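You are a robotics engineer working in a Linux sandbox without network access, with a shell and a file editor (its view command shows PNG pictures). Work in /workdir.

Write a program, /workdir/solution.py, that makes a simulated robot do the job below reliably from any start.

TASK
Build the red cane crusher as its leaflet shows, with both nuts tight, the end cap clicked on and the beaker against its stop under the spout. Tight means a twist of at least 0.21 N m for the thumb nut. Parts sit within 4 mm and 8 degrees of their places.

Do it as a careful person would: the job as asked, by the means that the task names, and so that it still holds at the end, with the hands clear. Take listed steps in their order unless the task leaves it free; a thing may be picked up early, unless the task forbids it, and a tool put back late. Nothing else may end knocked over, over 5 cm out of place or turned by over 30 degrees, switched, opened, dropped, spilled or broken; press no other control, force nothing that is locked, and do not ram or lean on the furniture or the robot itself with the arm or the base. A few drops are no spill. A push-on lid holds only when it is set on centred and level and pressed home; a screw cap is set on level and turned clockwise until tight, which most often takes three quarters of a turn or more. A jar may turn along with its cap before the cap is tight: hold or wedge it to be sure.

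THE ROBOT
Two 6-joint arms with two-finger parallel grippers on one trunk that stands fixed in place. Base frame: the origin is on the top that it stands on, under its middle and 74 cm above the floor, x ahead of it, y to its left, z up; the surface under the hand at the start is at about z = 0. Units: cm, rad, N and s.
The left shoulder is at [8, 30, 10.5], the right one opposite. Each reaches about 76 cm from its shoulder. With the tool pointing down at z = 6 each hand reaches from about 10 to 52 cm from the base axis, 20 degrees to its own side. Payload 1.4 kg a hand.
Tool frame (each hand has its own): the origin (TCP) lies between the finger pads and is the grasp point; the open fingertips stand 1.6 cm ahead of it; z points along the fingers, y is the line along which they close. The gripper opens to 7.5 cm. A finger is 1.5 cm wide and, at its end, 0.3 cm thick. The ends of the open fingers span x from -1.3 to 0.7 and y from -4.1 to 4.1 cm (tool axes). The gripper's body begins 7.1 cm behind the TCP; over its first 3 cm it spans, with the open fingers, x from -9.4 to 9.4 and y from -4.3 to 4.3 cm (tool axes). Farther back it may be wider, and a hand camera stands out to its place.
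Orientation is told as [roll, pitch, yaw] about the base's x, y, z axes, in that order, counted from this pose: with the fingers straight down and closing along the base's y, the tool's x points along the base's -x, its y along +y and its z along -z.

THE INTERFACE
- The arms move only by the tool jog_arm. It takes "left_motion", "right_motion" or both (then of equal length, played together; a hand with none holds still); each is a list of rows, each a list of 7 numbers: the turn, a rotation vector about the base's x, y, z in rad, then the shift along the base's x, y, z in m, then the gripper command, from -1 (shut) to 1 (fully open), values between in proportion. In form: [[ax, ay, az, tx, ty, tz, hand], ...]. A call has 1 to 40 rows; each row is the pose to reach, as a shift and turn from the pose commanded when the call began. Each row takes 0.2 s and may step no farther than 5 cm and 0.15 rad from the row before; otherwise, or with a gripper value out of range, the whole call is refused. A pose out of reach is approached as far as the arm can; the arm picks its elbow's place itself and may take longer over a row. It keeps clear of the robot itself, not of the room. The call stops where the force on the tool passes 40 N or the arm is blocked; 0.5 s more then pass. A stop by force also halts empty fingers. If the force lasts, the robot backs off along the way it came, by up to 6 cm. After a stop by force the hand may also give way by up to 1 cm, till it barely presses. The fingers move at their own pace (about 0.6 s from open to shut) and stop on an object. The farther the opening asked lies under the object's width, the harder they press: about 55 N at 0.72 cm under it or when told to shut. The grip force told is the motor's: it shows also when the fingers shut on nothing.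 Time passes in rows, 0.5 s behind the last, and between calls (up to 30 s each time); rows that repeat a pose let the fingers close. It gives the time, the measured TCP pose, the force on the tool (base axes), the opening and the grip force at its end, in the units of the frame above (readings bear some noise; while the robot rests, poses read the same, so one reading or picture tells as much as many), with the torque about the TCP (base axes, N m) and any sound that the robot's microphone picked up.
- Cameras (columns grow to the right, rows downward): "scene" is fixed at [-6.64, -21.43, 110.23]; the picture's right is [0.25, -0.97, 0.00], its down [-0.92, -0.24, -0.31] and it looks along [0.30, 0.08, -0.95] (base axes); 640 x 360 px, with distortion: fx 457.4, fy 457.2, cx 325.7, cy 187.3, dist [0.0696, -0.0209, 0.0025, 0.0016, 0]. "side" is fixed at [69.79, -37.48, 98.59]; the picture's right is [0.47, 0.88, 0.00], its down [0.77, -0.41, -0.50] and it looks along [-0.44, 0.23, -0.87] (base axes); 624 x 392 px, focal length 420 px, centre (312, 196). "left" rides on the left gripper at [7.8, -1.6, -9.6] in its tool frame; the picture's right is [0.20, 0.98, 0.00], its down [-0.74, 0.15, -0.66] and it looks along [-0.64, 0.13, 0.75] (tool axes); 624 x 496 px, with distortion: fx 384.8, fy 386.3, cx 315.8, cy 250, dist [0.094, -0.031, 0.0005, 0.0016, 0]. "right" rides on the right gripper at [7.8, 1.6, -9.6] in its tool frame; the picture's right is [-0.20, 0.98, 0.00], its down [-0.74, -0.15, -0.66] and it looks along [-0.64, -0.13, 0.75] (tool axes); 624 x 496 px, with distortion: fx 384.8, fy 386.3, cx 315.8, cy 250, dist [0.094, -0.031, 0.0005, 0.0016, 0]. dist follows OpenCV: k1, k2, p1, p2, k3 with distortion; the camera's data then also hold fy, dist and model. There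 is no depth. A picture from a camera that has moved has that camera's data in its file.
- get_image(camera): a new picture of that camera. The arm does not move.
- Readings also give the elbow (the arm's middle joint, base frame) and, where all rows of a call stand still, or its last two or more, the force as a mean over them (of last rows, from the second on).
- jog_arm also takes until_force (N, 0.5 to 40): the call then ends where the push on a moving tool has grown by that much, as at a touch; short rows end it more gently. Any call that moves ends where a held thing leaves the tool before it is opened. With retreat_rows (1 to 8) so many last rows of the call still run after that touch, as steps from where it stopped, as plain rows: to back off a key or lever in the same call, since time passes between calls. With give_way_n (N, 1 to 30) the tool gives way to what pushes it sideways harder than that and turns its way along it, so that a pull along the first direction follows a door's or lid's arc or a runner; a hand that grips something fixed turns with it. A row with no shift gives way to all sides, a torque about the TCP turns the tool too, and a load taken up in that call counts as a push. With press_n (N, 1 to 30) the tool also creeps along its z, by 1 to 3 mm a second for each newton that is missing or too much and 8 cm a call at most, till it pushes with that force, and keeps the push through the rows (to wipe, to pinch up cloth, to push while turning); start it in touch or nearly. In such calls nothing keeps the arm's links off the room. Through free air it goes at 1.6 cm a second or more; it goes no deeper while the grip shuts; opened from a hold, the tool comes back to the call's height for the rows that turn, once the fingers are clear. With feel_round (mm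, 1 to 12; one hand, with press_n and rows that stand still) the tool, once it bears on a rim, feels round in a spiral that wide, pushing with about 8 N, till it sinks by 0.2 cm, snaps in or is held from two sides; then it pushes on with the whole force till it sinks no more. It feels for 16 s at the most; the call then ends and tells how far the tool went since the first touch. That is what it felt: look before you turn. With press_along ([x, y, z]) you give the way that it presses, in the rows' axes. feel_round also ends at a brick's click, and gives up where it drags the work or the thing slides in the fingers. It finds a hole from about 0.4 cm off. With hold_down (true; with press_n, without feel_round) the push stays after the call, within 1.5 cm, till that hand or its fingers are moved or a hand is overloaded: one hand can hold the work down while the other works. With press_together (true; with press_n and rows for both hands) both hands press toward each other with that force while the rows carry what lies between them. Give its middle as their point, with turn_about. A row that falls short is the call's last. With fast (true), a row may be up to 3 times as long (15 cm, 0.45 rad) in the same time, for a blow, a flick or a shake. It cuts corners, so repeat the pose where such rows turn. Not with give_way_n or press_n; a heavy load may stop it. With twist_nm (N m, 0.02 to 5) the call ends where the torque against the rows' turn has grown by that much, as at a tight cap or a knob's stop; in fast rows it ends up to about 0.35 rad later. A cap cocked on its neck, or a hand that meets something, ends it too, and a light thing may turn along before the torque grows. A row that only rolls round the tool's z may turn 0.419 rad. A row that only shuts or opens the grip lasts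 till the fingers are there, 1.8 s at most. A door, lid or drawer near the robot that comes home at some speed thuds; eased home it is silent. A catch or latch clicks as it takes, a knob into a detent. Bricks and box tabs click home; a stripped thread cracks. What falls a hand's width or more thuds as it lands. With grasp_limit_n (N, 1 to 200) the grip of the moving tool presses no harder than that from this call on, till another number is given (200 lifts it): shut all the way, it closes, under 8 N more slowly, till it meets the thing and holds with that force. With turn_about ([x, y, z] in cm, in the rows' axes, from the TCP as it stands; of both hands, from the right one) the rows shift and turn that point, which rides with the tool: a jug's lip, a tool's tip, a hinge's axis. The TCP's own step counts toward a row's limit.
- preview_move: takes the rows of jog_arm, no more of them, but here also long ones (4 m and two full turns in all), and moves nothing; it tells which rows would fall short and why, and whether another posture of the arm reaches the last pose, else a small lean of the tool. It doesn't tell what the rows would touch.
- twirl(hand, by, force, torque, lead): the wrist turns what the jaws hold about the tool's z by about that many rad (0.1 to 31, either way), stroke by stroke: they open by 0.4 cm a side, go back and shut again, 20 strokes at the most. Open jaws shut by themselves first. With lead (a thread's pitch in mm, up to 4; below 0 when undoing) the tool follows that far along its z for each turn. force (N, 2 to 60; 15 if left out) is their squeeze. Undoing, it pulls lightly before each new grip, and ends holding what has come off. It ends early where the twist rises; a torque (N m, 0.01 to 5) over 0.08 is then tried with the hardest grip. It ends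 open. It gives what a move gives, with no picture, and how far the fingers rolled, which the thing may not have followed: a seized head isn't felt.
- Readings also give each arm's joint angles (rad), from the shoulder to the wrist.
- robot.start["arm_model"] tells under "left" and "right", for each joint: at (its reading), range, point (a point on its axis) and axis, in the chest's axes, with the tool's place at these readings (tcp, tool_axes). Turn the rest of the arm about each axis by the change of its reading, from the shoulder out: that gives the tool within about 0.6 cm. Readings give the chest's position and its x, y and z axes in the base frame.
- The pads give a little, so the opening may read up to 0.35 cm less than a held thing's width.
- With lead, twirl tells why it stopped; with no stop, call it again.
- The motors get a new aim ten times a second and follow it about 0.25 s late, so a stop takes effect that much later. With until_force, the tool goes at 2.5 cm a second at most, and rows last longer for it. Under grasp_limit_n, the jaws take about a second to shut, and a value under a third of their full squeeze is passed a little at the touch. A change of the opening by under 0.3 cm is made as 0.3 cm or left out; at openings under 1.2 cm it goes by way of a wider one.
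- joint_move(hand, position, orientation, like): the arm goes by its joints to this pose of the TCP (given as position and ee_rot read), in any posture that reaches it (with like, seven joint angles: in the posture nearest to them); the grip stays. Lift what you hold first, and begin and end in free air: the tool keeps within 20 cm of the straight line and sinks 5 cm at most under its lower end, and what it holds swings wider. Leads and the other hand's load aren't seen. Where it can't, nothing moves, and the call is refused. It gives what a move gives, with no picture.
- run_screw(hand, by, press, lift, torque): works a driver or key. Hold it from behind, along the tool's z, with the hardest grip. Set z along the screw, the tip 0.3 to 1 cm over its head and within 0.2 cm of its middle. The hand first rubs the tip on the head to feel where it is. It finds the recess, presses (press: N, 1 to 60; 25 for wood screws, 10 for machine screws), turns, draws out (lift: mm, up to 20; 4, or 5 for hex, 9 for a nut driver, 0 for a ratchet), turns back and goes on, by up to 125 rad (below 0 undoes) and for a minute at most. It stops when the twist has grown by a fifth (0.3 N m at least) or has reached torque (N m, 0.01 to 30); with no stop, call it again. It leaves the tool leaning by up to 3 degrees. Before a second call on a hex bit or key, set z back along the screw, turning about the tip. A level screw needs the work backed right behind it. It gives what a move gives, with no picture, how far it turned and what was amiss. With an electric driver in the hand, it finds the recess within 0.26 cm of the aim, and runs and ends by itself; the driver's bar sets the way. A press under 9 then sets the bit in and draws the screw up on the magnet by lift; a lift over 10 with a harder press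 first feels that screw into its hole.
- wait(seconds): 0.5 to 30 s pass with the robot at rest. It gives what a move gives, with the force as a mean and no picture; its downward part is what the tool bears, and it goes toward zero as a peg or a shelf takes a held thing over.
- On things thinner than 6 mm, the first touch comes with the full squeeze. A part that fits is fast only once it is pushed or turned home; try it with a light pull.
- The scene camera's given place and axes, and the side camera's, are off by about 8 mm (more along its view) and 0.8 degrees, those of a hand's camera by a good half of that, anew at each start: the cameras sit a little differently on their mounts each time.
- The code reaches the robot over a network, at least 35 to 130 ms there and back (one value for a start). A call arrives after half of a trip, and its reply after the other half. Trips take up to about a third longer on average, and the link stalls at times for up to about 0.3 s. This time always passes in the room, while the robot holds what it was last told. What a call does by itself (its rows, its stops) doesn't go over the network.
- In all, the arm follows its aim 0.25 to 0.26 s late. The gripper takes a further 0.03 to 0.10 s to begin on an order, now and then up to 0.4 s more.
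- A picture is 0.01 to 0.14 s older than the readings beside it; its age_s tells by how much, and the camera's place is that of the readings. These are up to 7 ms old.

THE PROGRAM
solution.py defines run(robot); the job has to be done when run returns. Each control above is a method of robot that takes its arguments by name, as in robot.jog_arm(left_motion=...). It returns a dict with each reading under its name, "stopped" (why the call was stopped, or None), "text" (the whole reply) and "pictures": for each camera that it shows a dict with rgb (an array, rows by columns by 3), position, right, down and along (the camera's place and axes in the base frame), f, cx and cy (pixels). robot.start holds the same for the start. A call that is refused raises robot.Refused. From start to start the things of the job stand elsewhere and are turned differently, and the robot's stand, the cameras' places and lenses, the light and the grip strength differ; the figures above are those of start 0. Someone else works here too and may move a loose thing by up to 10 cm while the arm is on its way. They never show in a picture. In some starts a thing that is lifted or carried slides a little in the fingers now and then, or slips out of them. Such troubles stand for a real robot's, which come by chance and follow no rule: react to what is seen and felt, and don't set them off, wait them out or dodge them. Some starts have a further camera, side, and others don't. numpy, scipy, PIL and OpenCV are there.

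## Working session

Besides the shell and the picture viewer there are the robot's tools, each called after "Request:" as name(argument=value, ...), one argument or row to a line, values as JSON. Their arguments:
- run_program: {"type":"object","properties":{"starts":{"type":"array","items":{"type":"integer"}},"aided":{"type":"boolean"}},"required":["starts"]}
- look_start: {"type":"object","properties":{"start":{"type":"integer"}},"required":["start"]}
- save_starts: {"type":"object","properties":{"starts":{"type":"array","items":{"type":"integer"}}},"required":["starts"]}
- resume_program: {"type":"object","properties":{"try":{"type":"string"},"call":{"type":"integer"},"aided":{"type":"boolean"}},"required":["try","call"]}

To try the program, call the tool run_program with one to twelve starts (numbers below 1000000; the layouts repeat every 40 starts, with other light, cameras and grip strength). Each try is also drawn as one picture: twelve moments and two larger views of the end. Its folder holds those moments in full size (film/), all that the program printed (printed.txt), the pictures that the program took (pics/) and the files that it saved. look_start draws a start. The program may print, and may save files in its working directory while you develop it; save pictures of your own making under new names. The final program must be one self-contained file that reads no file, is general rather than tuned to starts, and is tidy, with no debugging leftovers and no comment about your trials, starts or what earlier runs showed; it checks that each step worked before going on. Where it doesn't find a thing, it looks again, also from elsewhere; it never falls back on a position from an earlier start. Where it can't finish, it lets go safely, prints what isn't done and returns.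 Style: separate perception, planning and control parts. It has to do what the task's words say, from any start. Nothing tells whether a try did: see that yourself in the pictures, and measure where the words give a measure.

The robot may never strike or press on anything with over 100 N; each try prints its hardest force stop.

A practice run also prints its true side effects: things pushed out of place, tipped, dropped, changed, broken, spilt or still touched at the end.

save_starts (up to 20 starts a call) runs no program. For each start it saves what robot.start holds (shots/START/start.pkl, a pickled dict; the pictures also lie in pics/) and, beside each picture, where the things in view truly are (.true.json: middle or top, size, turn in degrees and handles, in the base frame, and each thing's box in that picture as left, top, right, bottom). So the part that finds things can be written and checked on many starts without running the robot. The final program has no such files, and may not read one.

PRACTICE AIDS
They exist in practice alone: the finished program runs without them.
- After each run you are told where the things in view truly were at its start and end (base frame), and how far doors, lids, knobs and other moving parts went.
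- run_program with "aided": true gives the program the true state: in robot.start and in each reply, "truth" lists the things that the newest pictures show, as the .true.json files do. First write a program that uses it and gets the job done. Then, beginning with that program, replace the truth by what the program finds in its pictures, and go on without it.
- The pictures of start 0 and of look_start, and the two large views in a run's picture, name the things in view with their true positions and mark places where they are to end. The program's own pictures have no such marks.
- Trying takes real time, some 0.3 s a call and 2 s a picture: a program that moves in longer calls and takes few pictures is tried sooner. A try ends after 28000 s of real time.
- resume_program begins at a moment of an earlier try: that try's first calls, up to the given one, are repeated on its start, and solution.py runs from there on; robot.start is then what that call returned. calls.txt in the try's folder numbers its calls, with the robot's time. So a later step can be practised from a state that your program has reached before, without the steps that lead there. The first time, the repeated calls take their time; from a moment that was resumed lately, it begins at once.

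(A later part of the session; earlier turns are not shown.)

```bash
cd /workdir; cat > tmp/p.py <<'EOF'
import sys;sys.path.insert(0,'dev')
from sub import *
sub('f_find','spots.append((value * (0.3 if by_foot else 1), sign, point))','spots.append((value * {"brass": 2.0, "ribbed": 0.8}.get(sign, 1.0) * (0.3 if by_foot else 1), sign, point))')
between('j_scout','    def beware(self):','    def close_views','''    def beware(self, spots=None):
        """Keeps the hands over whatever may stand unseen, anywhere or at the given spots."""
        tall = ({LONG_ROLL, SHORT_ROLL} & {*self.scene.missing()} if spots is None
                else any(sign == "thick" and kinds_at(self.scene, sign, spot) for sign, spot in spots))
        self.floor = 15.0 if tall else 8.0

''')
sub('j_scout','''        self.beware()
        views = self.close_views''','''        views = self.close_views''')
sub('j_scout','''        for tint, spot in spots:
            kinds = [kind for kind in kinds_at(scene, tint, spot)''','''        for sign, spot in spots:
            self.beware(spots)
            kinds = [kind for kind in kinds_at(scene, sign, spot)''')
sub('d_sight','@functools.lru_cache(12)','@functools.lru_cache(10)',0)
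sub('f_find','@functools.lru_cache(14)','@functools.lru_cache(10)',0)
sub('d_sight','rates = np.zeros((len(points), len(frames), 6))','rates = np.zeros((len(points), len(frames), 6), np.float32)')
sub('dev/devrun.py',"H.scene=unpack_scene(d);","H.scene=unpack_scene(d);H.unseen=[];H.floor=0.;")
sub('dev/devrun.py',"    vars(W.drive).update(st['drive']);","    W.unseen=[];W.floor=0.;vars(W.drive).update(st['drive']);")
EOF
python3 tmp/p.py; ./mk.sh tmp/s2.py; free -m
```

```text
               total        used        free      shared  buff/cache   available
Mem:            3984         340        3365          13         502        3644
Swap:              0           0           0
```

Request:
run_program(
  starts=[13,14,17,22,24,25,26,27],
  aided=true,
)

```text
start 13: the program ran to its end; ended at 293 s after 124 calls; force stops 0; side effects: none; picture: runs/025_start13/film.png
truly, at the start (base frame, cm): crusher base middle [29.4, 12.7, 9.3], turned 127.0 degrees; juice beaker middle [25.3, 36.5, 3.6], turned 140.0 degrees; brass bush middle [36.9, 55.4, 2.1], turned -171.0 degrees; brass bush middle [43.2, 42.4, 2.1], turned -84.0 degrees; brass bush middle [17.9, 52.7, 2.1], turned -81.0 degrees; brass bush middle [32.4, 41.9, 2.1], turned 61.0 degrees; brass bush middle [20.3, 42.8, 2.1], turned -105.0 degrees; brass bush middle [13.3, 37.5, 0.9], turned 71.0 degrees; long roll middle [33.0, 33.7, 8.4], turned -79.0 degrees; short roll middle [42.2, 54.8, 6.9], turned 5.0 degrees; short roll middle [30.5, 51.5, 6.9], turned -91.0 degrees; spacer sleeve middle [35.2, -23.7, 5.4], turned -90.0 degrees; spacer sleeve middle [35.3, -29.5, 5.4], turned -90.0 degrees; top plate middle [42.7, -18.5, 2.6], turned -90.0 degrees; gear middle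 [28.7, -9.0, 2.2], turned -90.0 degrees; gear middle [29.3, -22.0, 2.2], turned 95.0 degrees
truly, at the end (base frame, cm): crusher base middle [29.4, 12.7, 9.3], turned 127.0 degrees; juice beaker middle [25.3, 36.5, 3.6], turned 140.0 degrees; brass bush middle [36.9, 55.4, 2.1], turned -171.0 degrees; brass bush middle [43.2, 42.4, 2.1], turned -84.0 degrees; brass bush middle [17.9, 52.7, 2.1], turned -81.0 degrees; brass bush middle [32.4, 41.9, 2.1], turned 61.0 degrees; brass bush middle [20.3, 42.8, 2.1], turned -105.0 degrees; brass bush middle [13.3, 37.5, 0.9], turned 71.0 degrees; long roll middle [33.0, 33.7, 8.4], turned -79.0 degrees; short roll middle [42.2, 54.8, 6.9], turned 5.0 degrees; short roll middle [30.5, 51.5, 6.9], turned -91.0 degrees; spacer sleeve middle [35.2, -23.7, 5.4], turned -90.0 degrees; spacer sleeve middle [35.3, -29.5, 5.4], turned -90.0 degrees; top plate middle [42.7, -18.5, 2.6], turned -90.0 degrees; gear middle [28.7, -9.0, 2.2], turned -90.0 degrees; gear middle [29.3, -22.0, 2.2], turned 95.0 degrees
57 pics 578 real 89 cpu 293 sim [] 618 MB

start 14: the program ran to its end; ended at 276 s after 126 calls; force stops 0; side effects: none; picture: runs/025_start14/film.png
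truly, at the start (base frame, cm): crusher base middle [32.8, 3.4, 9.3], turned 88.0 degrees; juice beaker middle [27.7, 22.7, 3.6], turned -102.0 degrees; brass bush middle [15.2, 51.2, 0.9], turned -106.0 degrees; brass bush middle [17.6, 19.7, 2.1], turned 134.0 degrees; brass bush middle [33.2, 46.1, 2.1], turned 102.0 degrees; brass bush middle [34.4, 41.2, 2.1], turned 165.0 degrees; brass bush middle [21.9, 41.4, 2.1], turned -84.0 degrees; brass bush middle [25.8, 50.9, 0.9], turned 144.0 degrees; long roll middle [27.1, 34.7, 8.4], turned 10.0 degrees; short roll middle [18.2, 30.6, 6.9], turned 32.0 degrees; short roll middle [47.9, 31.1, 2.2], turned 163.0 degrees; spacer sleeve middle [33.5, -32.7, 5.4], turned -90.0 degrees; spacer sleeve middle [33.5, -38.5, 5.4], turned -90.0 degrees; top plate middle [41.0, -27.5, 2.6], turned -90.0 degrees; gear middle [22.7, -12.4, 1.8], turned -178.0 degrees; gear middle [27.3, -23.4, 2.2], turned -4.0 degrees
truly, at the end (base frame, cm): crusher base middle [32.8, 3.4, 9.3], turned 88.0 degrees; juice beaker middle [27.7, 22.7, 3.6], turned -102.0 degrees; brass bush middle [15.2, 51.2, 0.9], turned -106.0 degrees; brass bush middle [17.6, 19.7, 2.1], turned 134.0 degrees; brass bush middle [33.2, 46.1, 2.1], turned 102.0 degrees; brass bush middle [34.4, 41.2, 2.1], turned 165.0 degrees; brass bush middle [21.9, 41.4, 2.1], turned -84.0 degrees; brass bush middle [25.8, 50.9, 0.9], turned 144.0 degrees; long roll middle [27.1, 34.7, 8.4], turned 10.0 degrees; short roll middle [18.2, 30.6, 6.9], turned 32.0 degrees; short roll middle [47.9, 31.1, 2.2], turned 163.0 degrees; spacer sleeve middle [33.5, -32.7, 5.4], turned -90.0 degrees; spacer sleeve middle [33.5, -38.5, 5.4], turned -90.0 degrees; top plate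 middle [41.0, -27.5, 2.6], turned -90.0 degrees; gear middle [22.7, -12.4, 1.8], turned -178.0 degrees; gear middle [27.3, -23.4, 2.2], turned -4.0 degrees
60 pics 600 real 109 cpu 276 sim [] 617 MB

start 17: the program ran to its end; ended at 535 s after 222 calls; force stops 0; side effects: none; picture: runs/025_start17/film.png
truly, at the start (base frame, cm): crusher base middle [30.6, -15.6, 9.3], turned 168.0 degrees; juice beaker middle [21.3, 2.9, 3.6], turned 59.0 degrees; brass bush middle [16.3, 11.0, 2.1], turned 112.0 degrees; brass bush middle [19.6, 28.3, 2.1], turned 147.0 degrees; brass bush middle [26.5, 10.1, 2.1], turned 79.0 degrees; brass bush middle [17.1, 18.7, 2.1], turned 158.0 degrees; brass bush middle [48.2, 18.4, 1.0], turned 54.0 degrees; brass bush middle [31.5, 7.6, 2.1], turned -149.0 degrees; long roll middle [38.9, 15.6, 8.6], turned -91.0 degrees; short roll middle [29.4, 25.9, 3.3], turned -99.0 degrees; short roll middle [24.3, 15.2, 6.9], turned -9.0 degrees; spacer sleeve middle [34.5, -51.6, 5.4], turned -92.0 degrees; spacer sleeve middle [34.2, -57.4, 5.4], turned -92.0 degrees; top plate middle [42.2, -46.7, 2.6], turned -92.0 degrees; gear middle [23.1, -34.0, 2.2], turned -175.0 degrees; gear middle [28.2, -45.2, 2.2], turned -92.0 degrees
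truly, at the end (base frame, cm): crusher base middle [30.6, -15.6, 9.3], turned 168.0 degrees; juice beaker middle [21.3, 2.9, 3.6], turned 59.0 degrees; brass bush middle [16.3, 11.0, 2.1], turned 112.0 degrees; brass bush middle [19.6, 28.3, 2.1], turned 147.0 degrees; brass bush middle [26.5, 10.1, 2.1], turned 79.0 degrees; brass bush middle [17.1, 18.7, 2.1], turned 158.0 degrees; brass bush middle [48.2, 18.4, 1.0], turned 54.0 degrees; brass bush middle [31.5, 7.6, 2.1], turned -149.0 degrees; long roll middle [38.9, 15.6, 8.6], turned -91.0 degrees; short roll middle [29.4, 25.9, 3.3], turned -99.0 degrees; short roll middle [24.3, 15.2, 6.9], turned -9.0 degrees; spacer sleeve middle [34.5, -51.6, 5.4], turned -92.0 degrees; spacer sleeve middle [34.2, -57.4, 5.4], turned -92.0 degrees; top plate middle [42.2, -46.7, 2.6], turned -92.0 degrees; gear middle [23.1, -34.0, 2.2], turned -175.0 degrees; gear middle [28.2, -45.2, 2.2], turned -92.0 degrees
106 pics 918 real 182 cpu 535 sim [] 542 MB

start 22: the program ran to its end; ended at 585 s after 236 calls; force stops 0; side effects: none; picture: runs/025_start22/film.png
truly, at the start (base frame, cm): crusher base middle [25.9, 28.5, 9.3], turned 82.0 degrees; juice beaker middle [23.4, 50.6, 3.6], turned -3.0 degrees; brass bush middle [17.6, 48.3, 2.1], turned 168.0 degrees; brass bush middle [21.1, 59.0, 2.1], turned 21.0 degrees; brass bush middle [8.3, 64.2, 0.9], turned -157.0 degrees; brass bush middle [29.1, 53.9, 2.1], turned 179.0 degrees; brass bush middle [22.0, 66.1, 2.1], turned 27.0 degrees; brass bush middle [21.6, 73.0, 2.1], turned -50.0 degrees; long roll middle [34.7, 58.9, 8.6], turned -95.0 degrees; short roll middle [31.5, 66.5, 6.9], turned -38.0 degrees; short roll middle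 [15.6, 57.6, 6.9], turned 98.0 degrees; spacer sleeve middle [28.5, -7.7, 5.4], turned -90.0 degrees; spacer sleeve middle [28.5, -13.5, 5.4], turned -90.0 degrees; top plate middle [36.0, -2.5, 2.6], turned -90.0 degrees; gear middle [22.0, 7.0, 2.2], turned -90.0 degrees; gear middle [22.0, -1.5, 2.2], turned -90.0 degrees
truly, at the end (base frame, cm): crusher base middle [25.9, 28.5, 9.3], turned 82.0 degrees; juice beaker middle [23.4, 50.6, 3.6], turned -3.0 degrees; brass bush middle [17.6, 48.3, 2.1], turned 168.0 degrees; brass bush middle [21.1, 59.0, 2.1], turned 21.0 degrees; brass bush middle [8.3, 64.2, 0.9], turned -157.0 degrees; brass bush middle [29.1, 53.9, 2.1], turned 179.0 degrees; brass bush middle [22.0, 66.1, 2.1], turned 27.0 degrees; brass bush middle [21.6, 73.0, 2.1], turned -50.0 degrees; long roll middle [34.7, 58.9, 8.6], turned -95.0 degrees; short roll middle [31.5, 66.5, 6.9], turned -38.0 degrees; short roll middle [15.6, 57.6, 6.9], turned 98.0 degrees; spacer sleeve middle [28.5, -7.7, 5.4], turned -90.0 degrees; spacer sleeve middle [28.5, -13.5, 5.4], turned -90.0 degrees; top plate middle [36.0, -2.5, 2.6], turned -90.0 degrees; gear middle [22.0, 7.0, 2.2], turned -90.0 degrees; gear middle [22.0, -1.5, 2.2], turned -90.0 degrees
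109 pics 970 real 203 cpu 585 sim [] 591 MB

start 24: the program ran to its end; ended at 320 s after 135 calls; force stops 0; side effects: none; picture: runs/025_start24/film.png
truly, at the start (base frame, cm): crusher base middle [22.4, -8.6, 9.3], turned -158.0 degrees; juice beaker middle [23.7, 9.9, 3.6], turned -59.0 degrees; brass bush middle [16.9, 32.7, 2.1], turned -57.0 degrees; brass bush middle [18.1, 17.7, 2.1], turned -152.0 degrees; brass bush middle [43.5, 36.0, 2.1], turned 94.0 degrees; brass bush middle [26.6, 31.7, 2.1], turned 36.0 degrees; brass bush middle [31.4, 20.6, 2.1], turned 27.0 degrees; brass bush middle [25.0, 20.5, 2.1], turned -24.0 degrees; long roll middle [46.6, 13.5, 2.1], turned 1.0 degrees; short roll middle [34.4, 32.2, 6.9], turned -52.0 degrees; short roll middle [33.9, 0.5, 2.1], turned 0.0 degrees; spacer sleeve middle [33.6, -45.1, 5.4], turned -93.0 degrees; spacer sleeve middle [33.3, -50.9, 5.4], turned -93.0 degrees; top plate middle [41.3, -40.2, 2.6], turned -93.0 degrees; gear middle [27.5, -28.4, 2.2], turned 143.0 degrees; gear middle [25.3, -39.2, 2.2], turned -78.0 degrees
truly, at the end (base frame, cm): crusher base middle [22.4, -8.6, 9.3], turned -158.0 degrees; juice beaker middle [23.7, 9.9, 3.6], turned -59.0 degrees; brass bush middle [16.9, 32.7, 2.1], turned -57.0 degrees; brass bush middle [18.1, 17.7, 2.1], turned -152.0 degrees; brass bush middle [43.5, 36.0, 2.1], turned 94.0 degrees; brass bush middle [26.6, 31.7, 2.1], turned 36.0 degrees; brass bush middle [31.4, 20.6, 2.1], turned 27.0 degrees; brass bush middle [25.0, 20.5, 2.1], turned -24.0 degrees; long roll middle [46.6, 13.5, 2.1], turned 1.0 degrees; short roll middle [34.4, 32.2, 6.9], turned -52.0 degrees; short roll middle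 [33.9, 0.5, 2.1], turned 0.0 degrees; spacer sleeve middle [33.6, -45.1, 5.4], turned -93.0 degrees; spacer sleeve middle [33.3, -50.9, 5.4], turned -93.0 degrees; top plate middle [41.3, -40.2, 2.6], turned -93.0 degrees; gear middle [27.5, -28.4, 2.2], turned 143.0 degrees; gear middle [25.3, -39.2, 2.2], turned -78.0 degrees
63 pics 630 real 124 cpu 320 sim [] 589 MB

start 25: the program ran to its end; ended at 298 s after 128 calls; force stops 0; side effects: none; picture: runs/025_start25/film.png
truly, at the start (base frame, cm): crusher base middle [23.1, 0.4, 9.3], turned 12.0 degrees; juice beaker middle [21.7, 24.7, 3.6], turned 36.0 degrees; brass bush middle [41.0, 18.5, 0.9], turned -102.0 degrees; brass bush middle [34.6, 35.9, 2.1], turned -160.0 degrees; brass bush middle [23.6, 43.4, 2.1], turned 179.0 degrees; brass bush middle [35.0, 44.3, 2.1], turned -74.0 degrees; brass bush middle [26.4, 51.7, 0.9], turned 123.0 degrees; brass bush middle [18.0, 51.8, 0.9], turned 110.0 degrees; long roll middle [31.5, 18.5, 7.2], turned 61.0 degrees; short roll middle [42.6, 30.5, 6.9], turned -75.0 degrees; short roll middle [22.3, 37.9, 6.9], turned -160.0 degrees; spacer sleeve middle [33.5, -33.5, 5.4], turned -95.0 degrees; spacer sleeve middle [33.0, -39.3, 5.4], turned -95.0 degrees; top plate middle [41.4, -28.9, 2.6], turned -95.0 degrees; gear middle [25.6, -16.1, 2.2], turned -67.0 degrees; gear middle [27.5, -26.8, 2.2], turned -95.0 degrees
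truly, at the end (base frame, cm): crusher base middle [23.1, 0.4, 9.3], turned 12.0 degrees; juice beaker middle [21.7, 24.7, 3.6], turned 36.0 degrees; brass bush middle [41.0, 18.5, 0.9], turned -102.0 degrees; brass bush middle [34.6, 35.9, 2.1], turned -160.0 degrees; brass bush middle [23.6, 43.4, 2.1], turned 179.0 degrees; brass bush middle [35.0, 44.3, 2.1], turned -74.0 degrees; brass bush middle [26.4, 51.7, 0.9], turned 123.0 degrees; brass bush middle [18.0, 51.8, 0.9], turned 110.0 degrees; long roll middle [31.5, 18.5, 7.2], turned 61.0 degrees; short roll middle [42.6, 30.5, 6.9], turned -75.0 degrees; short roll middle [22.3, 37.9, 6.9], turned -160.0 degrees; spacer sleeve middle [33.5, -33.5, 5.4], turned -95.0 degrees; spacer sleeve middle [33.0, -39.3, 5.4], turned -95.0 degrees; top plate middle [41.4, -28.9, 2.6], turned -95.0 degrees; gear middle [25.6, -16.1, 2.2], turned -67.0 degrees; gear middle [27.5, -26.8, 2.2], turned -95.0 degrees
62 pics 575 real 80 cpu 298 sim [] 594 MB

start 26: the program ran to its end; ended at 350 s after 137 calls; force stops 0; side effects: none; picture: runs/025_start26/film.png
truly, at the start (base frame, cm): crusher base middle [30.0, -17.0, 9.3], turned -90.0 degrees; juice beaker middle [28.6, 1.2, 3.6], turned -140.0 degrees; brass bush middle [25.3, 11.2, 2.1], turned -112.0 degrees; brass bush middle [22.5, 16.2, 2.1], turned -103.0 degrees; brass bush middle [18.0, 14.5, 2.1], turned -52.0 degrees; brass bush middle [34.1, 12.9, 2.1], turned 144.0 degrees; brass bush middle [26.4, 25.6, 2.1], turned 75.0 degrees; brass bush middle [31.5, 20.2, 2.1], turned 111.0 degrees; long roll middle [16.4, -0.7, 7.2], turned -103.0 degrees; short roll middle [40.0, -0.7, 5.7], turned 16.0 degrees; short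 roll middle [40.1, 26.7, 6.9], turned 49.0 degrees; spacer sleeve middle [34.6, -53.1, 5.4], turned -92.0 degrees; spacer sleeve middle [34.3, -58.9, 5.4], turned -92.0 degrees; top plate middle [42.3, -48.2, 2.6], turned -92.0 degrees; gear middle [27.6, -34.1, 2.2], turned 180.0 degrees; gear middle [17.1, -54.7, 1.9], turned 76.0 degrees
truly, at the end (base frame, cm): crusher base middle [30.0, -17.0, 9.3], turned -90.0 degrees; juice beaker middle [28.6, 1.2, 3.6], turned -140.0 degrees; brass bush middle [25.3, 11.2, 2.1], turned -112.0 degrees; brass bush middle [22.5, 16.2, 2.1], turned -103.0 degrees; brass bush middle [18.0, 14.5, 2.1], turned -52.0 degrees; brass bush middle [34.1, 12.9, 2.1], turned 144.0 degrees; brass bush middle [26.4, 25.6, 2.1], turned 75.0 degrees; brass bush middle [31.5, 20.2, 2.1], turned 111.0 degrees; long roll middle [16.4, -0.7, 7.2], turned -103.0 degrees; short roll middle [40.0, -0.7, 5.7], turned 16.0 degrees; short roll middle [40.1, 26.7, 6.9], turned 49.0 degrees; spacer sleeve middle [34.6, -53.1, 5.4], turned -92.0 degrees; spacer sleeve middle [34.3, -58.9, 5.4], turned -92.0 degrees; top plate middle [42.3, -48.2, 2.6], turned -92.0 degrees; gear middle [27.6, -34.1, 2.2], turned 180.0 degrees; gear middle [17.1, -54.7, 1.9], turned 76.0 degrees
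64 pics 649 real 109 cpu 350 sim [] 618 MB

start 27: the program ran to its end; ended at 291 s after 119 calls; force stops 0; side effects: none; picture: runs/025_start27/film.png
truly, at the start (base frame, cm): crusher base middle [26.8, -17.6, 9.3], turned -168.0 degrees; juice beaker middle [30.7, 2.1, 3.6], turned 108.0 degrees; brass bush middle [27.4, 16.1, 2.1], turned 130.0 degrees; brass bush middle [18.5, 12.8, 2.1], turned 36.0 degrees; brass bush middle [18.7, 8.2, 2.1], turned 164.0 degrees; brass bush middle [17.5, 26.4, 2.1], turned 119.0 degrees; brass bush middle [35.7, 16.8, 2.1], turned -81.0 degrees; brass bush middle [16.7, 17.9, 2.1], turned 3.0 degrees; long roll middle [17.5, -9.0, 2.3], turned 179.0 degrees; short roll middle [34.4, 22.4, 6.9], turned -158.0 degrees; short roll middle [38.9, 0.1, 6.9], turned 19.0 degrees; spacer sleeve middle [33.5, -53.6, 5.4], turned -90.0 degrees; spacer sleeve middle [33.5, -59.4, 5.4], turned -90.0 degrees; top plate middle [41.0, -48.4, 2.6], turned -90.0 degrees; gear middle [27.1, -38.8, 2.2], turned -90.0 degrees; gear middle [27.0, -60.5, 2.2], turned 133.0 degrees
truly, at the end (base frame, cm): crusher base middle [26.8, -17.6, 9.3], turned -168.0 degrees; juice beaker middle [30.7, 2.1, 3.6], turned 108.0 degrees; brass bush middle [27.4, 16.1, 2.1], turned 130.0 degrees; brass bush middle [18.5, 12.8, 2.1], turned 36.0 degrees; brass bush middle [18.7, 8.2, 2.1], turned 164.0 degrees; brass bush middle [17.5, 26.4, 2.1], turned 119.0 degrees; brass bush middle [35.7, 16.8, 2.1], turned -81.0 degrees; brass bush middle [16.7, 17.9, 2.1], turned 3.0 degrees; long roll middle [17.5, -9.0, 2.3], turned 179.0 degrees; short roll middle [34.4, 22.4, 6.9], turned -158.0 degrees; short roll middle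 [38.9, 0.1, 6.9], turned 19.0 degrees; spacer sleeve middle [33.5, -53.6, 5.4], turned -90.0 degrees; spacer sleeve middle [33.5, -59.4, 5.4], turned -90.0 degrees; top plate middle [41.0, -48.4, 2.6], turned -90.0 degrees; gear middle [27.1, -38.8, 2.2], turned -90.0 degrees; gear middle [27.0, -60.5, 2.2], turned 133.0 degrees
56 pics 595 real 99 cpu 291 sim [] 627 MB
```

```bash
cd /workdir; ./keep.sh 025; python3 tmp/c1.py 025; for s in 17 22; do echo $s; grep -E "^(inspect|ok)" runs/025_start$s/log.txt | tail -n +14| cut -c1-90; done
```

```text
13 [] ['thumb nut@[ 22. -13.   2.]', 'gear@[ 25. -32.   2.]', 'end cap@[ 23. -24.   2.]', 'thumb nut@[19. -7.  1.]', 'crank@[ 36. -13.   4.]']
14 [] ['gear@[ 27. -35.   2.]', 'end cap@[ 20. -39.   2.]', 'thumb nut@[ 15. -21.   1.]', 'thumb nut@[ 15. -28.   1.]', 'crank@[ 33. -21.   4.]']
17 ['long roll@[38.9, 15.6, 8.6]/0: 55.4,77'] ['thumb nut@[ 21. -49.   2.]', 'end cap@[ 18. -58.   2.]', 'thumb nut@[ 17. -40.   1.]', 'gear@[ 25. -60.   2.]', 'crank@[ 35. -40.   4.]']
22 ['long roll@[34.7, 58.9, 8.6]/0: 48.4,75'] ['thumb nut@[11. -3.  1.]', 'thumb nut@[16.  6.  2.]', 'gear@[ 22. -10.   2.]', 'end cap@[ 18. -20.   1.]', 'crank@[31. 16.  1.]']
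24 ['short roll@[33.9, 0.5, 2.1]/90: 2.6,91'] ['thumb nut@[ 17. -39.   2.]', 'thumb nut@[ 17. -28.   2.]', 'end cap@[ 11. -44.   1.]', 'gear@[ 26. -47.   2.]', 'crank@[ 33. -34.   4.]']
25 [] ['thumb nut@[ 18. -30.   2.]', 'thumb nut@[ 17. -16.   1.]', 'gear@[ 26. -40.   2.]', 'end cap@[ 17. -41.   2.]', 'crank@[ 34. -22.   4.]']
26 [] ['thumb nut@[ 22. -47.   2.]', 'end cap@[ 24. -66.   1.]', 'gear@[ 28. -55.   2.]', 'crank@[ 35. -42.   4.]', 'thumb nut@[ 17. -41.   1.]']
27 [] ['thumb nut@[ 18. -39.   2.]', 'thumb nut@[ 29. -48.   2.]', 'end cap@[ 24. -51.   2.]', 'gear@[ 17. -62.   2.]', 'crank@[ 34. -42.   4.]']
{'brass bush', 'juice beaker', 'short roll', 'top plate', 'long roll', 'spacer sleeve', 'crusher base', 'gear'}
17
ok thumb nut [ 16.93 -40.33   1.2 ] 116 1.08 45
inspect [26.1  10.16  2.3 ] 47 3 bush 121.08 1.05
ok bush [25.75 10.34  2.04] 121 1.05 0
inspect [ 25.11 -59.8    2.3 ] 50 3 gear 167.74 0.76
ok gear [ 25.18 -60.47   2.06] 168 0.76 27
inspect [30.06 26.    3.3 ] 50 4 short roll 263.19 0.96
ok short roll [28.5  26.21  3.36] 263 0.96 90
inspect [ 22.8  -33.73   0.9 ] 53 3 gear 216.45 0.8
ok gear [ 22.64 -33.89   2.19] 216 0.8 0
inspect [ 28.08 -45.61   0.9 ] 55 3 gear 200.6 0.79
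ok gear [ 27.93 -45.07   2.19] 201 0.79 0
inspect [47.55 10.16  3.3 ] 57 3 crank 96.88 0.62
inspect [57.45 26.    0.9 ] 60 3 long roll 10.68 0.44
inspect [37.98 16.1   5.5 ] 60 5 long roll 390.41 0.92
inspect [ 35.01 -38.02   2.3 ] 60 3 crank 374.9 1.05
ok crank [ 34.92 -39.89   4.49] 375 1.05 0
inspect [ 51.51 -64.75   2.3 ] 63 3 long roll 1.6 0.4
inspect [31.71 43.49  2.5 ] 66 3 long roll -19.31 0.34
inspect [ 30.06 -23.83   2.5 ] 67 3 long roll 22.14 0.48
inspect [ 51.51 -41.98   0.9 ] 67 3 long roll 35.38 0.53
inspect [45.9  -3.37  2.5 ] 70 3 long roll 40.23 0.54
inspect [45.24  5.54  2.5 ] 71 3 long roll 11.03 0.43
inspect [22.8  12.47  3.3 ] 72 3 long roll -17.46 0.35
inspect [13.89 46.46  2.5 ] 75 3 long roll -21.42 0.34
inspect [ 32.7  -13.93   2.5 ] 77 5 long roll -51.41 0.22
inspect [ 45.24 -18.22   2.5 ] 79 5 long roll 60.54 0.53
inspect [37.98 16.08  5.5 ] 103 8 long roll 389.04 0.93
inspect [55.8  26.31  0.9 ] 103 3 long roll -31.07 0.31
inspect [ 51.18 -64.77   2.3 ] 103 3 long roll -4.28 0.39
inspect [ 32.04 -24.51   2.5 ] 103 5 long roll 10.66 0.44
inspect [30.72 43.14  2.5 ] 103 4 long roll -20.17 0.36
inspect [45.9  -4.05  2.5 ] 103 3 long roll 40.86 0.59
inspect [ 51.51 -42.33   0.9 ] 106 3 long roll 111.08 0.95
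ok long roll [ 53.34 -37.11   3.4 ] 111 0.95 77
22
ok top plate [36.48 -2.61  2.58] 830 1.12 0
ok end cap [ 17.56 -20.13   0.98] 134 1.06 180
ok short roll [16.15 57.61  6.83] 200 0.77 0
ok short roll [32.05 66.52  6.83] 157 0.73 0
inspect [51.18 70.43  0.9 ] 45 3 long roll 16.04 0.44
inspect [22.14 -1.84  0.9 ] 48 3 gear 243.25 0.83
ok gear [22.45 -1.63  2.18] 243 0.83 0
inspect [35.01 58.88  5.5 ] 49 3 long roll 180.22 0.88
inspect [ 48.54 -20.65   2.3 ] 52 5 long roll -5.23 0.38
inspect [31.05 87.92  2.5 ] 55 3 long roll 10.29 0.42
inspect [27.42 12.68  2.3 ] 58 3 crank 148.08 0.69
inspect [ 3.   90.23  2.5 ] 61 3 long roll -48.87 0.25
inspect [34.68 13.34  2.3 ] 63 4 crank 302.5 0.86
ok crank [31.01 15.6   1.29] 303 0.86 89
inspect [17.19 24.89  2.5 ] 66 3 long roll -8.63 0.35
inspect [47.22 68.45  2.5 ] 69 3 long roll 11.94 0.42
inspect [17.52 30.17  2.5 ] 69 3 long roll -8.74 0.35
inspect [23.79 37.76  2.5 ] 72 3 long roll -6.81 0.22
inspect [43.26 90.23  2.5 ] 72 3 long roll -1.19 0.39
inspect [42.27 49.64  2.5 ] 73 3 long roll 55.62 0.64
inspect [45.24 23.57  2.3 ] 74 5 long roll 8.95 0.42
inspect [20.49 16.64  2.5 ] 74 3 long roll -49.37 0.28
inspect [43.59 39.41  2.5 ] 76 3 long roll 22.58 0.49
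inspect [ 17.85 -25.6    2.3 ] 79 3 long roll -66.39 0.24
inspect [40.62 -0.52  2.5 ] 81 3 long roll -22.29 0.33
inspect [  7.95 -21.97   2.3 ] 81 3 long roll 33.25 0.48
inspect [50.52 70.49  0.9 ] 104 3 long roll -5.73 0.37
inspect [ 48.87 -20.92   0.9 ] 104 5 long roll 1.63 0.4
inspect [35.01 58.94  5.5 ] 104 5 long roll 333.11 0.9
inspect [18.18 30.89  2.5 ] 104 3 long roll 29.88 0.66
inspect [ 3.   90.29  2.5 ] 104 3 long roll -46.44 0.25
inspect [33.36 88.97  2.5 ] 104 3 long roll 2.93 0.4
inspect [47.55 69.17  2.5 ] 104 3 long roll 28.51 0.46
inspect [ 9.6  90.29  2.5 ] 104 3 long roll -47.2 0.29
inspect [23.46 38.15  2.5 ] 107 3 long roll -0.2 0.4
inspect [43.92 23.96  2.5 ] 108 4 long roll -14.07 0.35
inspect [42.27 90.29  2.5 ] 108 3 long roll -4.42 0.37
inspect [43.26 39.47  2.5 ] 108 3 long roll 24.09 0.51
inspect [20.16 16.37  2.5 ] 109 3 long roll -71.38 0.21
inspect [41.94 49.37  2.5 ] 109 4 long roll 26.78 0.48
inspect [11.25 57.95  2.5 ] 109 9 long roll -89.62 0.2
inspect [  7.62 -22.24   3.3 ] 109 3 long roll 62.66 0.54
inspect [ 7.95 22.31  3.3 ] 109 3 long roll 146.32 0.75
ok long roll [ 4.79 21.6   2.82] 146 0.75 75
```

```bash
cd /workdir; grep -hE "^ok .* roll.* (7[0-9]|8[0-9]|9[0-9]|10[0-9])$" runs/02[345]_start*/log.txt | cut -c1-70; grep -E "^(inspect|ok)" runs/025_start24/log.txt | tail -n +15| cut -c1-90; cat > tmp/v1.py <<'EOF'
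exec(open('/workdir/dev/lib.py').read())
P,Q,S,M=stage1('025_start24');p=[p for p in S.found if p.kind is SHORT_ROLL and abs(p.frame.at[2,2])<.5][0]
S.parts=[x for x in S.found if x is not p]
V=best_views(P+Q,p.middle(),2,6,S.screens())
mont([draw(Outline(v,p.kind.shape,p.frame,S.screens([p])),400,1.6) for v in V],3,'tmp/a.png',1)
EOF
python3 tmp/v1.py
```

```text
ok short roll [48.77  8.47  2.16] 99 0.78 91
ok short roll [30.45 22.62  3.35] 171 0.88 90
ok long roll [47.68 12.25  2.26] 196 1.01 89
ok short roll [44.19 33.8   2.14] 175 1.0 90
ok short roll [48.61  8.54  2.16] 138 0.87 91
ok long roll [43.06 41.68  2.22] 327 1.11 89
ok short roll [30.15  8.31  2.19] 235 0.99 89
ok short roll [32.82 -3.44  2.38] 190 0.89 99
ok short roll [ 49.93 -22.11   1.23] 78 1.12 90
ok long roll [ 7.23 45.06  2.14] 331 1.14 91
ok short roll [40.97  8.52  2.19] 148 0.8 89
ok short roll [51.26 13.24  1.13] 77 1.11 84
ok short roll [ 8.97 43.49  2.16] 69 0.73 91
ok short roll [47.03 31.73  2.15] 177 0.77 90
ok short roll [28.5  26.21  3.36] 263 0.96 90
ok long roll [ 53.34 -37.11   3.4 ] 111 0.95 77
ok long roll [ 4.79 21.6   2.82] 146 0.75 75
ok long roll [45.31 13.64  2.16] 305 0.91 90
ok short roll [32.63  2.98  2.16] 177 0.75 91
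ok long roll [17.48 -9.27  2.29] 379 1.1 89
inspect [45.9  16.18  2.3 ] 48 3 long roll 305.29 0.91
ok long roll [45.31 13.64  2.16] 305 0.91 90
inspect [ 25.44 -47.18   0.9 ] 51 3 gear 288.62 0.83
ok gear [ 25.61 -47.19   2.19] 289 0.83 0
inspect [ 24.12 -38.93   2.3 ] 53 3 gear 308.72 0.86
ok gear [ 23.97 -39.26   2.19] 309 0.86 0
inspect [32.7   2.65  3.3 ] 56 3 short roll 177.37 0.75
ok short roll [32.63  2.98  2.16] 177 0.75 91
inspect [47.22  9.25  3.3 ] 57 4 crank 46.57 0.6
inspect [ 26.1  -28.04   2.3 ] 60 3 gear 314.54 0.84
ok gear [ 26.08 -28.45   2.19] 315 0.84 0
inspect [ 47.88 -18.14   3.3 ] 63 3 crank 112.49 0.67
inspect [ 33.03 -30.35   3.3 ] 63 4 crank 452.01 0.94
ok crank [ 32.94 -33.7    4.49] 452 0.94 0
```

View /workdir/tmp/a.png

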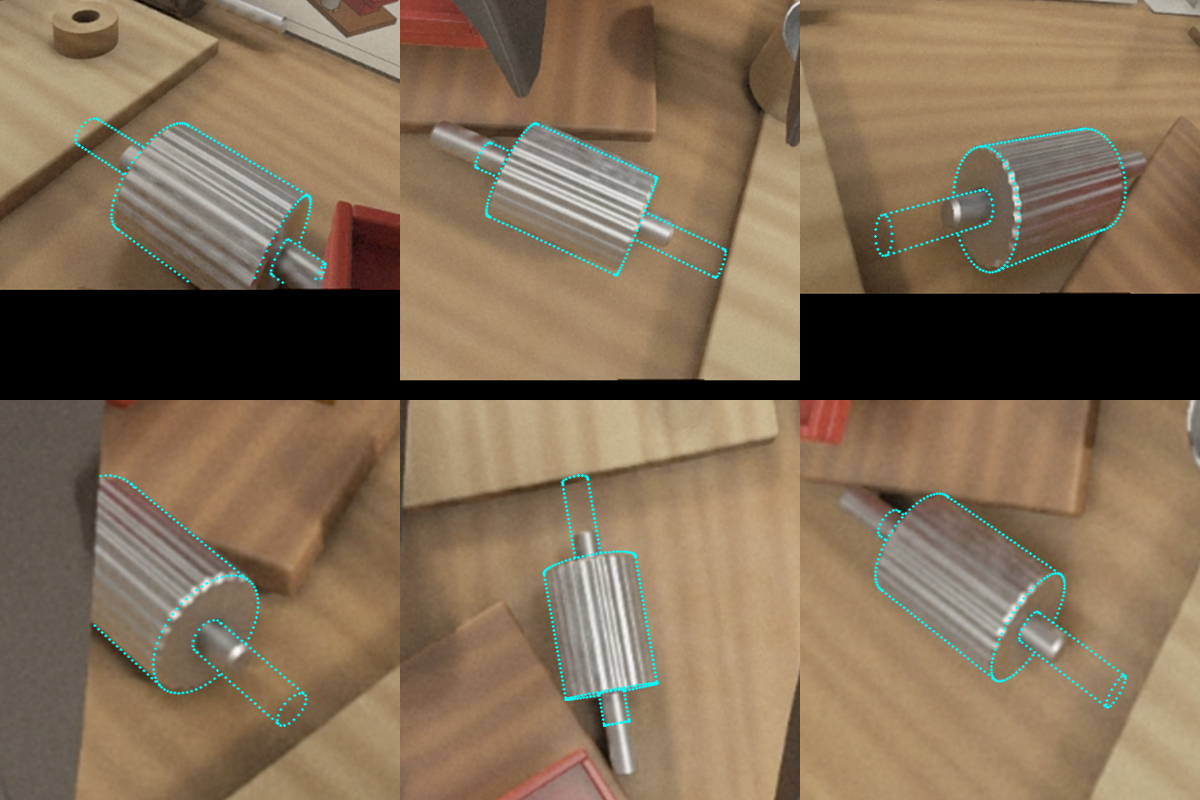

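```bash
cd /workdir; cat > tmp/p.py <<'EOF'
import sys;sys.path.insert(0,'dev')
from sub import *
between('f_find','def identify(','def sign_maps','''def judge(scene, kind, at, views, screens, cov):
    """A kind's match with views, settled from a rough pose."""
    weight, fit, frame = refine(kind.shape, at, views, screens, cov, (3, 3, 2.5, 2))
    tinted = sum(cover(kind, scene.wood, frame.at, picture, 1).max() for picture in views)
    return Match((fit - 0.4) * weight + 0.7 * tinted, fit + 0.7 * tinted / (weight + 20), Part(kind, frame))


def identify(scene, pictures, spot, kinds, upright):
    """The best match of the kinds, upright or else, with what lies at a spot."""
    screens = [solid for solid in scene.screens() if solid.distance(spot) < 22]
    views = best_views(pictures, spot, 2.0, 5, screens)
    bonuses = {kind: functools.partial(cover, kind, scene.wood) for kind in kinds}
    tried = [(*seek(kind.shape, at, views[:3 if kind.shape.size < 3 else 2], shifts, screens, bonuses[kind]), kind, tilt)
             for kind in kinds if len(views) > 1 for tilt, at, shifts in guesses(scene, kind, spot, upright)]
    cov = doubt(3 * DEG, [0.4, 0.4, 0.1]) if upright else doubt(6 * DEG, 0.4)
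    chosen, best = [], Match()
    for _, at, kind, tilt in sorted(tried, key=lambda entry: -entry[0]):
        if len(chosen) < (3 if upright else 5) and chosen.count((kind, tilt)) < 2:
            chosen.append((kind, tilt))
            if not upright:
                at = polish(kind.shape, at, views[:3], screens, bonuses[kind])
            best = max(best, judge(scene, kind, at, views, screens, cov))
    if not upright and best.part and best.part.kind in ROLLS:
        either_way = best.part.frame.at @ turn_about(4.45 * Z, rot_about(X, np.array([0, np.pi])))
        best = max(judge(scene, kind, at, views, screens, cov) for kind in kinds if kind in ROLLS for at in either_way)
    return best


''')
sub('f_find','''@dataclass
class Match:
    """A part that may lie somewhere: the evidence for it, and how well it agrees with the pictures."""
    evidence: float = -np.inf
    fit: float = 0.0
    part: Part = None''','''@dataclass(order=True)
class Match:
    """A part that may lie somewhere: the evidence for it, and how well it agrees with the pictures."""
    evidence: float = -np.inf
    fit: float = 0.0
    part: Part = field(default=None, compare=False)''')
sub('c_shape','SLEEVE = Kind(','ROLLS = (SHORT_ROLL, LONG_ROLL)\nSLEEVE = Kind(')
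sub('f_find','''    inside = carry(part.frame.at, part.kind.balls[:, :3])
    return (part.kind in scene.missing() and inside[:, 2].min() > 0 and scene.is_open(part.middle(), True, 0.0)
            and all(solid.distance(inside).min() > -0.1 for solid in scene.solids(scene.parts) + TRUNK[:-1])
''','''    inside = carry(part.frame.at, part.kind.balls[:, :3])
    return (part.kind in scene.missing() and inside[:, 2].min() > 0 and scene.is_open(part.middle(), True)
            and all(solid.distance(inside).min() > -0.1 for solid in scene.walls())
''')
between('f_find','    def is_open(','    def floors(','''    def walls(self):
        """The tall solids that stay where they are."""
        return [solid for solid in self.solids(self.parts) + TRUNK[:-1] if solid.at[2, 3] + solid.half[2] > 3.2]

    def is_open(self, point, in_nook):
        """Whether a point lies clear of the walls and before the leaflets, or else in the nook behind one."""
        for _, frame in self.stands:
            x, y, _ = carry(inverse(frame.at), point)
            if abs(y) < 22 and (x > 0 if abs(yaw_of(frame.at)) < 1 else x < (7 if in_nook else 18)):
                return False
        return min(solid.distance(point) for solid in self.walls()) > 0.5

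''')
sub('j_scout','''            match = max(match, identify(self.scene, views, spot, kinds, False), key=lambda found: found.evidence)''','''            match = max(match, identify(self.scene, views, spot, kinds, False))''')
sub('j_scout','''                if not (accept(scene, match, 0.86, 60) or accept(scene, match, 0.7, 145)) and match.fit > 0.6:
                    doubtful.append(match)
        for match in sorted(doubtful, key=lambda found: -found.fit):''','''                if match.fit > 0.6:
                    large = match.part.kind.shape.size > 4
                    if not (accept(scene, match, 0.86, 130 if large else 60) or accept(scene, match, 0.7, 145 + 30 * large)):
                        doubtful.append(match)
        for match in sorted(doubtful, reverse=True):''')
sub('j_scout','{LONG_ROLL, SHORT_ROLL} & {*self.scene.missing()}','{*ROLLS} & {*self.scene.missing()}')
sub('a_geom','''def turn_about(point, axes):
    return pose(point - axes @ point, axes)''','''def turn_about(point, axes):
    return pose(point - axes @ point, axes)''')
EOF
python3 tmp/p.py; cat > tmp/v1.py <<'EOF'
exec(open('/workdir/dev/lib.py').read())
P,Q,S,M=stage1('025_start24');p=[p for p in S.found if p.kind is SHORT_ROLL and abs(p.frame.at[2,2])<.5][0]
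S.parts=[x for x in S.found if x is not p]
m=identify(S,P+Q[:11],np.array([32.7,2.65,3.3]),[SHORT_ROLL,LONG_ROLL],False);print(m.evidence,m.fit,m.part.kind.name,m.part.middle(),has_room(S,m.part))
EOF
python3 tmp/v1.py; ./mk.sh tmp/s2.py
```

```text
290.8734195311186 0.8439084549831971 short roll [32.67  0.55  2.09] True
```

```bash
cd /workdir; cat src/b_arm.py | sed -n 1,155p; grep -hE "^(sighted|VERIFY|closed|hold)" runs/022_start3/log.txt | cut -c1-80 | tail -40
```

```text
# ======================================================================================================================
# The robot's build
# ======================================================================================================================

SIDE = {"left": 1, "right": -1}
OTHER = {"left": "right", "right": "left"}
JOINT_LOW = np.array([-2.2, -1.3, 0.5, -1.52, 0.3, -2.04])
JOINT_HIGH = np.array([2.0, 2.0, 3.0, 1.52, 2.84, 2.04])
LINK_STEPS = np.array([[2, 0, 0], [0, 0, 26.41], [-6, 0, 24.5], [0, 0, 7.4], [0, 0, 0], [4.4, 0, 16.63]])
LINK_MASSES = ((1, (0, 0, 13), 1.5), (2, (-3, 0, 12), 1.0), (3, (0, 0, 3.7), 0.45), (5, (0, 0, 6), 1.15))
TOOL_DOWN = np.diag([-1.0, 1.0, -1.0])
FULL_OPENING = 7.5
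FINGER_TIP = 1.62
FINGER_EDGE = 0.8
# The finger, level by level along the tool's z: z, x of its slanted side, thickness.
FINGER = np.array([[-7.0, -9.3, 2.4], [-5.4, -9.3, 2.3], [-4.8, -7.5, 2.1], [-4.0, -5.8, 1.85], [-3.0, -4.5, 1.5],
                   [-1.0, -2.6, 0.75], [0.0, -1.7, 0.55], [FINGER_TIP, -0.35, 0.22]])
FOOT_PLATES = [block((2.3, 9.7), (20 * side, 40 * side), (-1, 0.4)) for side in (1, -1)]
TRUNK = FOOT_PLATES + [tube(4.2, -1, 8, at=(6, 30)), tube(4.2, -1, 8, at=(6, -30)), tube(5.3, -1, 8.5),
                       rod((1, 0, 7), (-15, 0, 53), 2.2), tube(10, 52, 74, at=(-12, 0)),
                       block((-8, 4.5), (-23, 23), (-1, 12))]


class Arm:
    """An arm's kinematics. Its values tell how it differs from its drawing: the offsets of its joints' readings, the
    joints' sag per N m, and the steps of the camera's mount and of the arm's foot."""
    EXPECTED = np.r_[np.zeros(6), np.array([0, 0.08, 0.1, 0.3, 1.0, 0.5]) * DEG, np.zeros(12)]
    SPREAD = np.r_[np.array([0.3, 1.2, 1.2, 3, 2, 2, 0.01, 0.06, 0.06, 0.2, 0.4, 0.3, 0.6, 0.6, 0.6]) * DEG,
                   [0.4] * 3, np.array([0.4, 1.0, 0.3]) * DEG, 1.5, 0.5, 0.5]

    def __init__(self, hand):
        self.hand, self.side, self.values = hand, SIDE[hand], self.EXPECTED.copy()
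        self.axes = np.array([-self.side * Z, Y, Y, Y, -self.side * X, -self.side * Z])

    def foot(self):
        return nudged(pose((6.0, 30.0 * self.side, 10.5)), self.values[18:])

    def mount(self):
        """The camera's pose in the tool frame."""
        along = unit([-0.643, 0.1332 * self.side, 0.7543])
        right = unit(np.cross(along, Z))
        return nudged(pose((7.83, -1.62 * self.side, -9.65), np.c_[right, np.cross(along, right), along]),
                      self.values[12:18])

    def frames(self, q):
        """The frames of the six links, each at its joint, and of the tool: shape (..., 7, 4, 4)."""
        turns = rot((np.asarray(q) - [0, 0, 0, 0, np.pi / 2, 0])[..., None] * self.axes)
        foot = self.foot()
        frames, axes, origin = [], foot[:3, :3], foot[:3, 3]
        for j in range(6):
            axes = axes @ turns[..., j, :, :]
            frames.append(pose(origin, axes))
            origin = origin + axes @ LINK_STEPS[j]
        return np.stack(frames + [pose(origin, axes)], -3)

    def tool(self, q):
        return self.frames(q)[..., 6, :, :]

    def jacobian(self, q, point):
        """Turn (rows 0 to 2) and shift (rows 3 to 5) of a point that rides on the tool, for each joint."""
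        frames = self.frames(q)[..., :6, :, :]
        axes = (frames[..., :3, :3] @ self.axes[..., None])[..., 0]
        return np.swapaxes(np.concatenate([axes, np.cross(axes, point[..., None, :] - frames[..., :3, 3])], -1), -1, -2)

    def torques(self, q, load=0.0):
        """The torque (N m) about each joint of the arm's weight and of a load (kg) in its fingers."""
        frames = self.frames(q)
        axes = (frames[..., :6, :3, :3] @ self.axes[..., None])[..., 0]
        torques = np.zeros(np.shape(q))
        for link, middle, mass in LINK_MASSES + ((6, (0, 0, 0), load),):
            arms = carry(frames[..., link, :, :], middle)[..., None, :] - frames[..., :6, :3, 3]
            torques += dot(np.cross(arms, -0.0981 * mass * Z), axes) * (np.arange(6) <= link)
        return torques

    def joints_for(self, t):
        """The joints that give tool poses, elbow up; NaN where out of reach."""
        t = inverse(self.foot()) @ t
        x, z = t[..., :3, 0], t[..., :3, 2]
        wrist = t[..., :3, 3] - LINK_STEPS[5, 0] * x - LINK_STEPS[5, 2] * z
        azimuth = np.arctan2(wrist[..., 1], wrist[..., 0])
        out, across = heading(azimuth), heading(azimuth + np.pi / 2)
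        link = unit(z - dot(z, across)[..., None] * across)
        fourth = wrist - LINK_STEPS[3, 2] * link
        radius, height = dot(fourth, out) - LINK_STEPS[0, 0], fourth[..., 2]
        upper, fore = norm(LINK_STEPS[1:3])
        cosine = (radius ** 2 + height ** 2 - upper ** 2 - fore ** 2) / (2 * upper * fore)
        bend = np.arccos(np.where(np.abs(cosine) < 1, cosine, np.nan))
        q2 = np.arctan2(radius, height) - np.arctan2(fore * np.sin(bend), upper + fore * np.cos(bend))
        q3 = bend + np.arctan2(-LINK_STEPS[2, 0], LINK_STEPS[2, 2])
        q4 = wrap(np.arctan2(dot(link, out), link[..., 2]) - q2 - q3)
        q5 = np.arccos(np.clip(-self.side * dot(z, across), -1, 1))
        unrolled = np.cross(across, link)
        q6 = -self.side * np.arctan2(dot(np.cross(unrolled, x), z), dot(unrolled, x))
        return np.stack([-self.side * azimuth, q2, q3, q4, q5, q6], -1)

    def true_joints(self, read, load=0.0):
        return read + self.values[:6] + self.values[6:12] * self.torques(read, load)

    def read_joints(self, true, load=0.0):
        guess = true - self.values[:6]
        return guess + true - self.true_joints(guess, load)

    def room(self, q):
        """How far true postures are from the joints' ends and from the stretched elbow and wrist."""
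        read = q - self.values[:6]
        return np.nan_to_num(np.minimum(read - JOINT_LOW, JOINT_HIGH - read).min(-1), nan=-1.0)

    def camera(self, read):
        """The camera's pose for read joints, and its step for a change of each of the values."""
        true, foot = self.true_joints(read), self.foot()
        tool = self.tool(true)
        camera = tool @ self.mount()
        rates, by_foot = self.jacobian(true, camera[:3, 3]), np.eye(6)
        by_foot[3:, :3] = -skew(camera[:3, 3] - foot[:3, 3])
        return camera, np.c_[rates, rates * self.torques(read), np.kron(np.eye(2), tool[:3, :3]), by_foot]

    def balls(self, q, riding):
        """Middles and radii of balls that fill the arm, with the balls that ride on the tool first."""
        frames = self.frames(q)
        groups = [(6, riding)] + [(link, LINK_BALLS[link]) for link in (3, 2, 1)]
        return (np.concatenate([carry(frames[..., link, :, :], balls[:, :3]) for link, balls in groups], -2),
                np.concatenate([balls[:, 3] for _, balls in groups]))


def _finger_balls():
    balls, z = [], FINGER_TIP - 0.11
    while z > -6.5:
        back, thickness = (np.interp(z, FINGER[:, 0], FINGER[:, k]) for k in (1, 2))
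        radius, pitch = thickness / 2, max(0.4, thickness * 0.75)
        first, last = back + 1.2 * radius, FINGER_EDGE - radius
        balls += [(x, radius, z, radius) for x in np.linspace(first, last, int(np.ceil((last - first) / pitch)) + 1)]
        z -= pitch
    return np.array(balls)


def _row_of_balls(a, b, radius, count):
    return np.c_[np.linspace(a, b, count), np.full(count, radius)]


FINGER_BALLS = _finger_balls()
PALM_BALLS = np.c_[lattice(np.linspace(-8.2, -0.4, 5), np.linspace(-3.2, 3.2, 4), [-7.2]), np.full(20, 1.4)]
LINK_BALLS = {1: np.r_[_row_of_balls((0, 0, 0), (0, 0, 22), 3.6, 6), [[0, 0, 26.4, 4.8]]],
              2: np.r_[[[-5.5, 0, 3, 4.6]], _row_of_balls((-6, 0, 8), (-6, 0, 20), 3.4, 4), [[-6, 0, 24.5, 4.6]]],
              3: np.array([[-5.5, 0, 7.0, 3.5], [-8.0, 0, 7.4, 3.5]])}


def hand_balls(hand, opening):
    """Balls (x, y, z, radius) that fill the fingers, the gripper's body and the camera, in the tool frame."""
    finger = FINGER_BALLS + [0, opening / 2, 0, 0]
    across = -SIDE[hand] * 1.8
    return np.r_[finger, finger * [1, -1, 1, 1], PALM_BALLS, _row_of_balls((-4.4, 0, -10), (-4.4, 0, -17), 3.3, 4),
                 [[-8, 0, -9.3, 1.7]], _row_of_balls((0, 0.2 * across, -12), (7, across, -11), 0.9, 6),
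                 [[9.0, across, -10.7, 2.0]]]


closed gear -0.23 42.8
hold 0.77 [-1.    0.33 -1.19  0.01 -0.01  0.01]
hold 0.77 [ 0.14 -0.14  0.12  0.01 -0.   -0.01]
VERIFY gear 0.69 333.5 [-0.65 -0.22  2.08  0.02  0.11  0.12]
sighted gear [-0.05  0.02  0.07] 233 0.78
sighted gear [-0.06  0.04  0.04] 262 0.81
closed gear -0.23 52.2
hold 0.81 [ 0.64 -0.09  0.94  0.07 -0.01 -0.05]
hold 0.75 [ 0.05 -0.2  -0.06 -0.   -0.   -0.01]
hold 0.76 [ 0.   -0.07  0.03 -0.02 -0.01  0.03]
VERIFY gear 0.68 377.97 [-0.06 -0.16 -0.44 -0.    0.03  0.17]
sighted gear [0.06 0.17 0.04] 239 0.77
sighted gear [-0.    0.05  0.05] 261 0.73
closed gear -0.16 47.5
hold 0.77 [-0.52 -0.26 -0.91 -0.01 -0.01 -0.02]
hold 0.24 [-0.05 29.88 -0.31  0.56 -0.   -0.2 ]
hold 0.34 [ 0.02 -4.54  0.53  0.44 -0.02  0.51]
hold 0.4 [ 0.19 -0.09  0.3   0.01  0.01 -0.01]
VERIFY gear 0.06 360.41 [ 0.16  0.32 -0.13 -0.05  0.08  0.09]
sighted crank [-0.13 -0.02  0.25] 247 0.69
sighted crank [-0.02  0.05  0.02] 224 0.64
closed crank 0.04 52.8
hold 0.71 [ 0.67 -0.61 -0.16 -0.02  0.02 -0.11]
sighted crank [0.03 0.18 0.05] 235 0.77
sighted crank [-0.1   0.03  0.05] 219 0.75
closed crank 0.04 53.0
hold 0.79 [ 0.19 -0.44  0.17 -0.06  0.01 -0.02]
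hold 0.79 [-0.24 -0.24  0.07 -0.02 -0.01  0.04]
VERIFY crank 0.27 288.22 [-1.94  2.84  0.98 -0.01  0.1  -0.24]
sighted end cap [0.06 0.28 0.1 ] 66 0.88
sighted end cap [-0.02 -0.13  0.09] 73 0.83
closed end cap -0.12 45.7
hold 0.8 [-0.    1.41  0.    0.05  0.01 -0.03]
hold 0.75 [-0.02  0.12  0.02  0.02  0.01 -0.03]
VERIFY end cap 0.17 90.07 [-0.08 -0.56 -0.    0.13  0.05 -0.12]
sighted beaker [-0.1  -0.09  0.04] 122 0.79
sighted beaker [ 0.05 -0.05 -0.02] 122 0.78
closed beaker -0.18 14.2
hold 0.71 [-0.09 -0.63 -0.05 -0.07  0.01  0.01]
hold 0.78 [-0.05 -0.25 -0.03  0.06 -0.01 -0.06]
```

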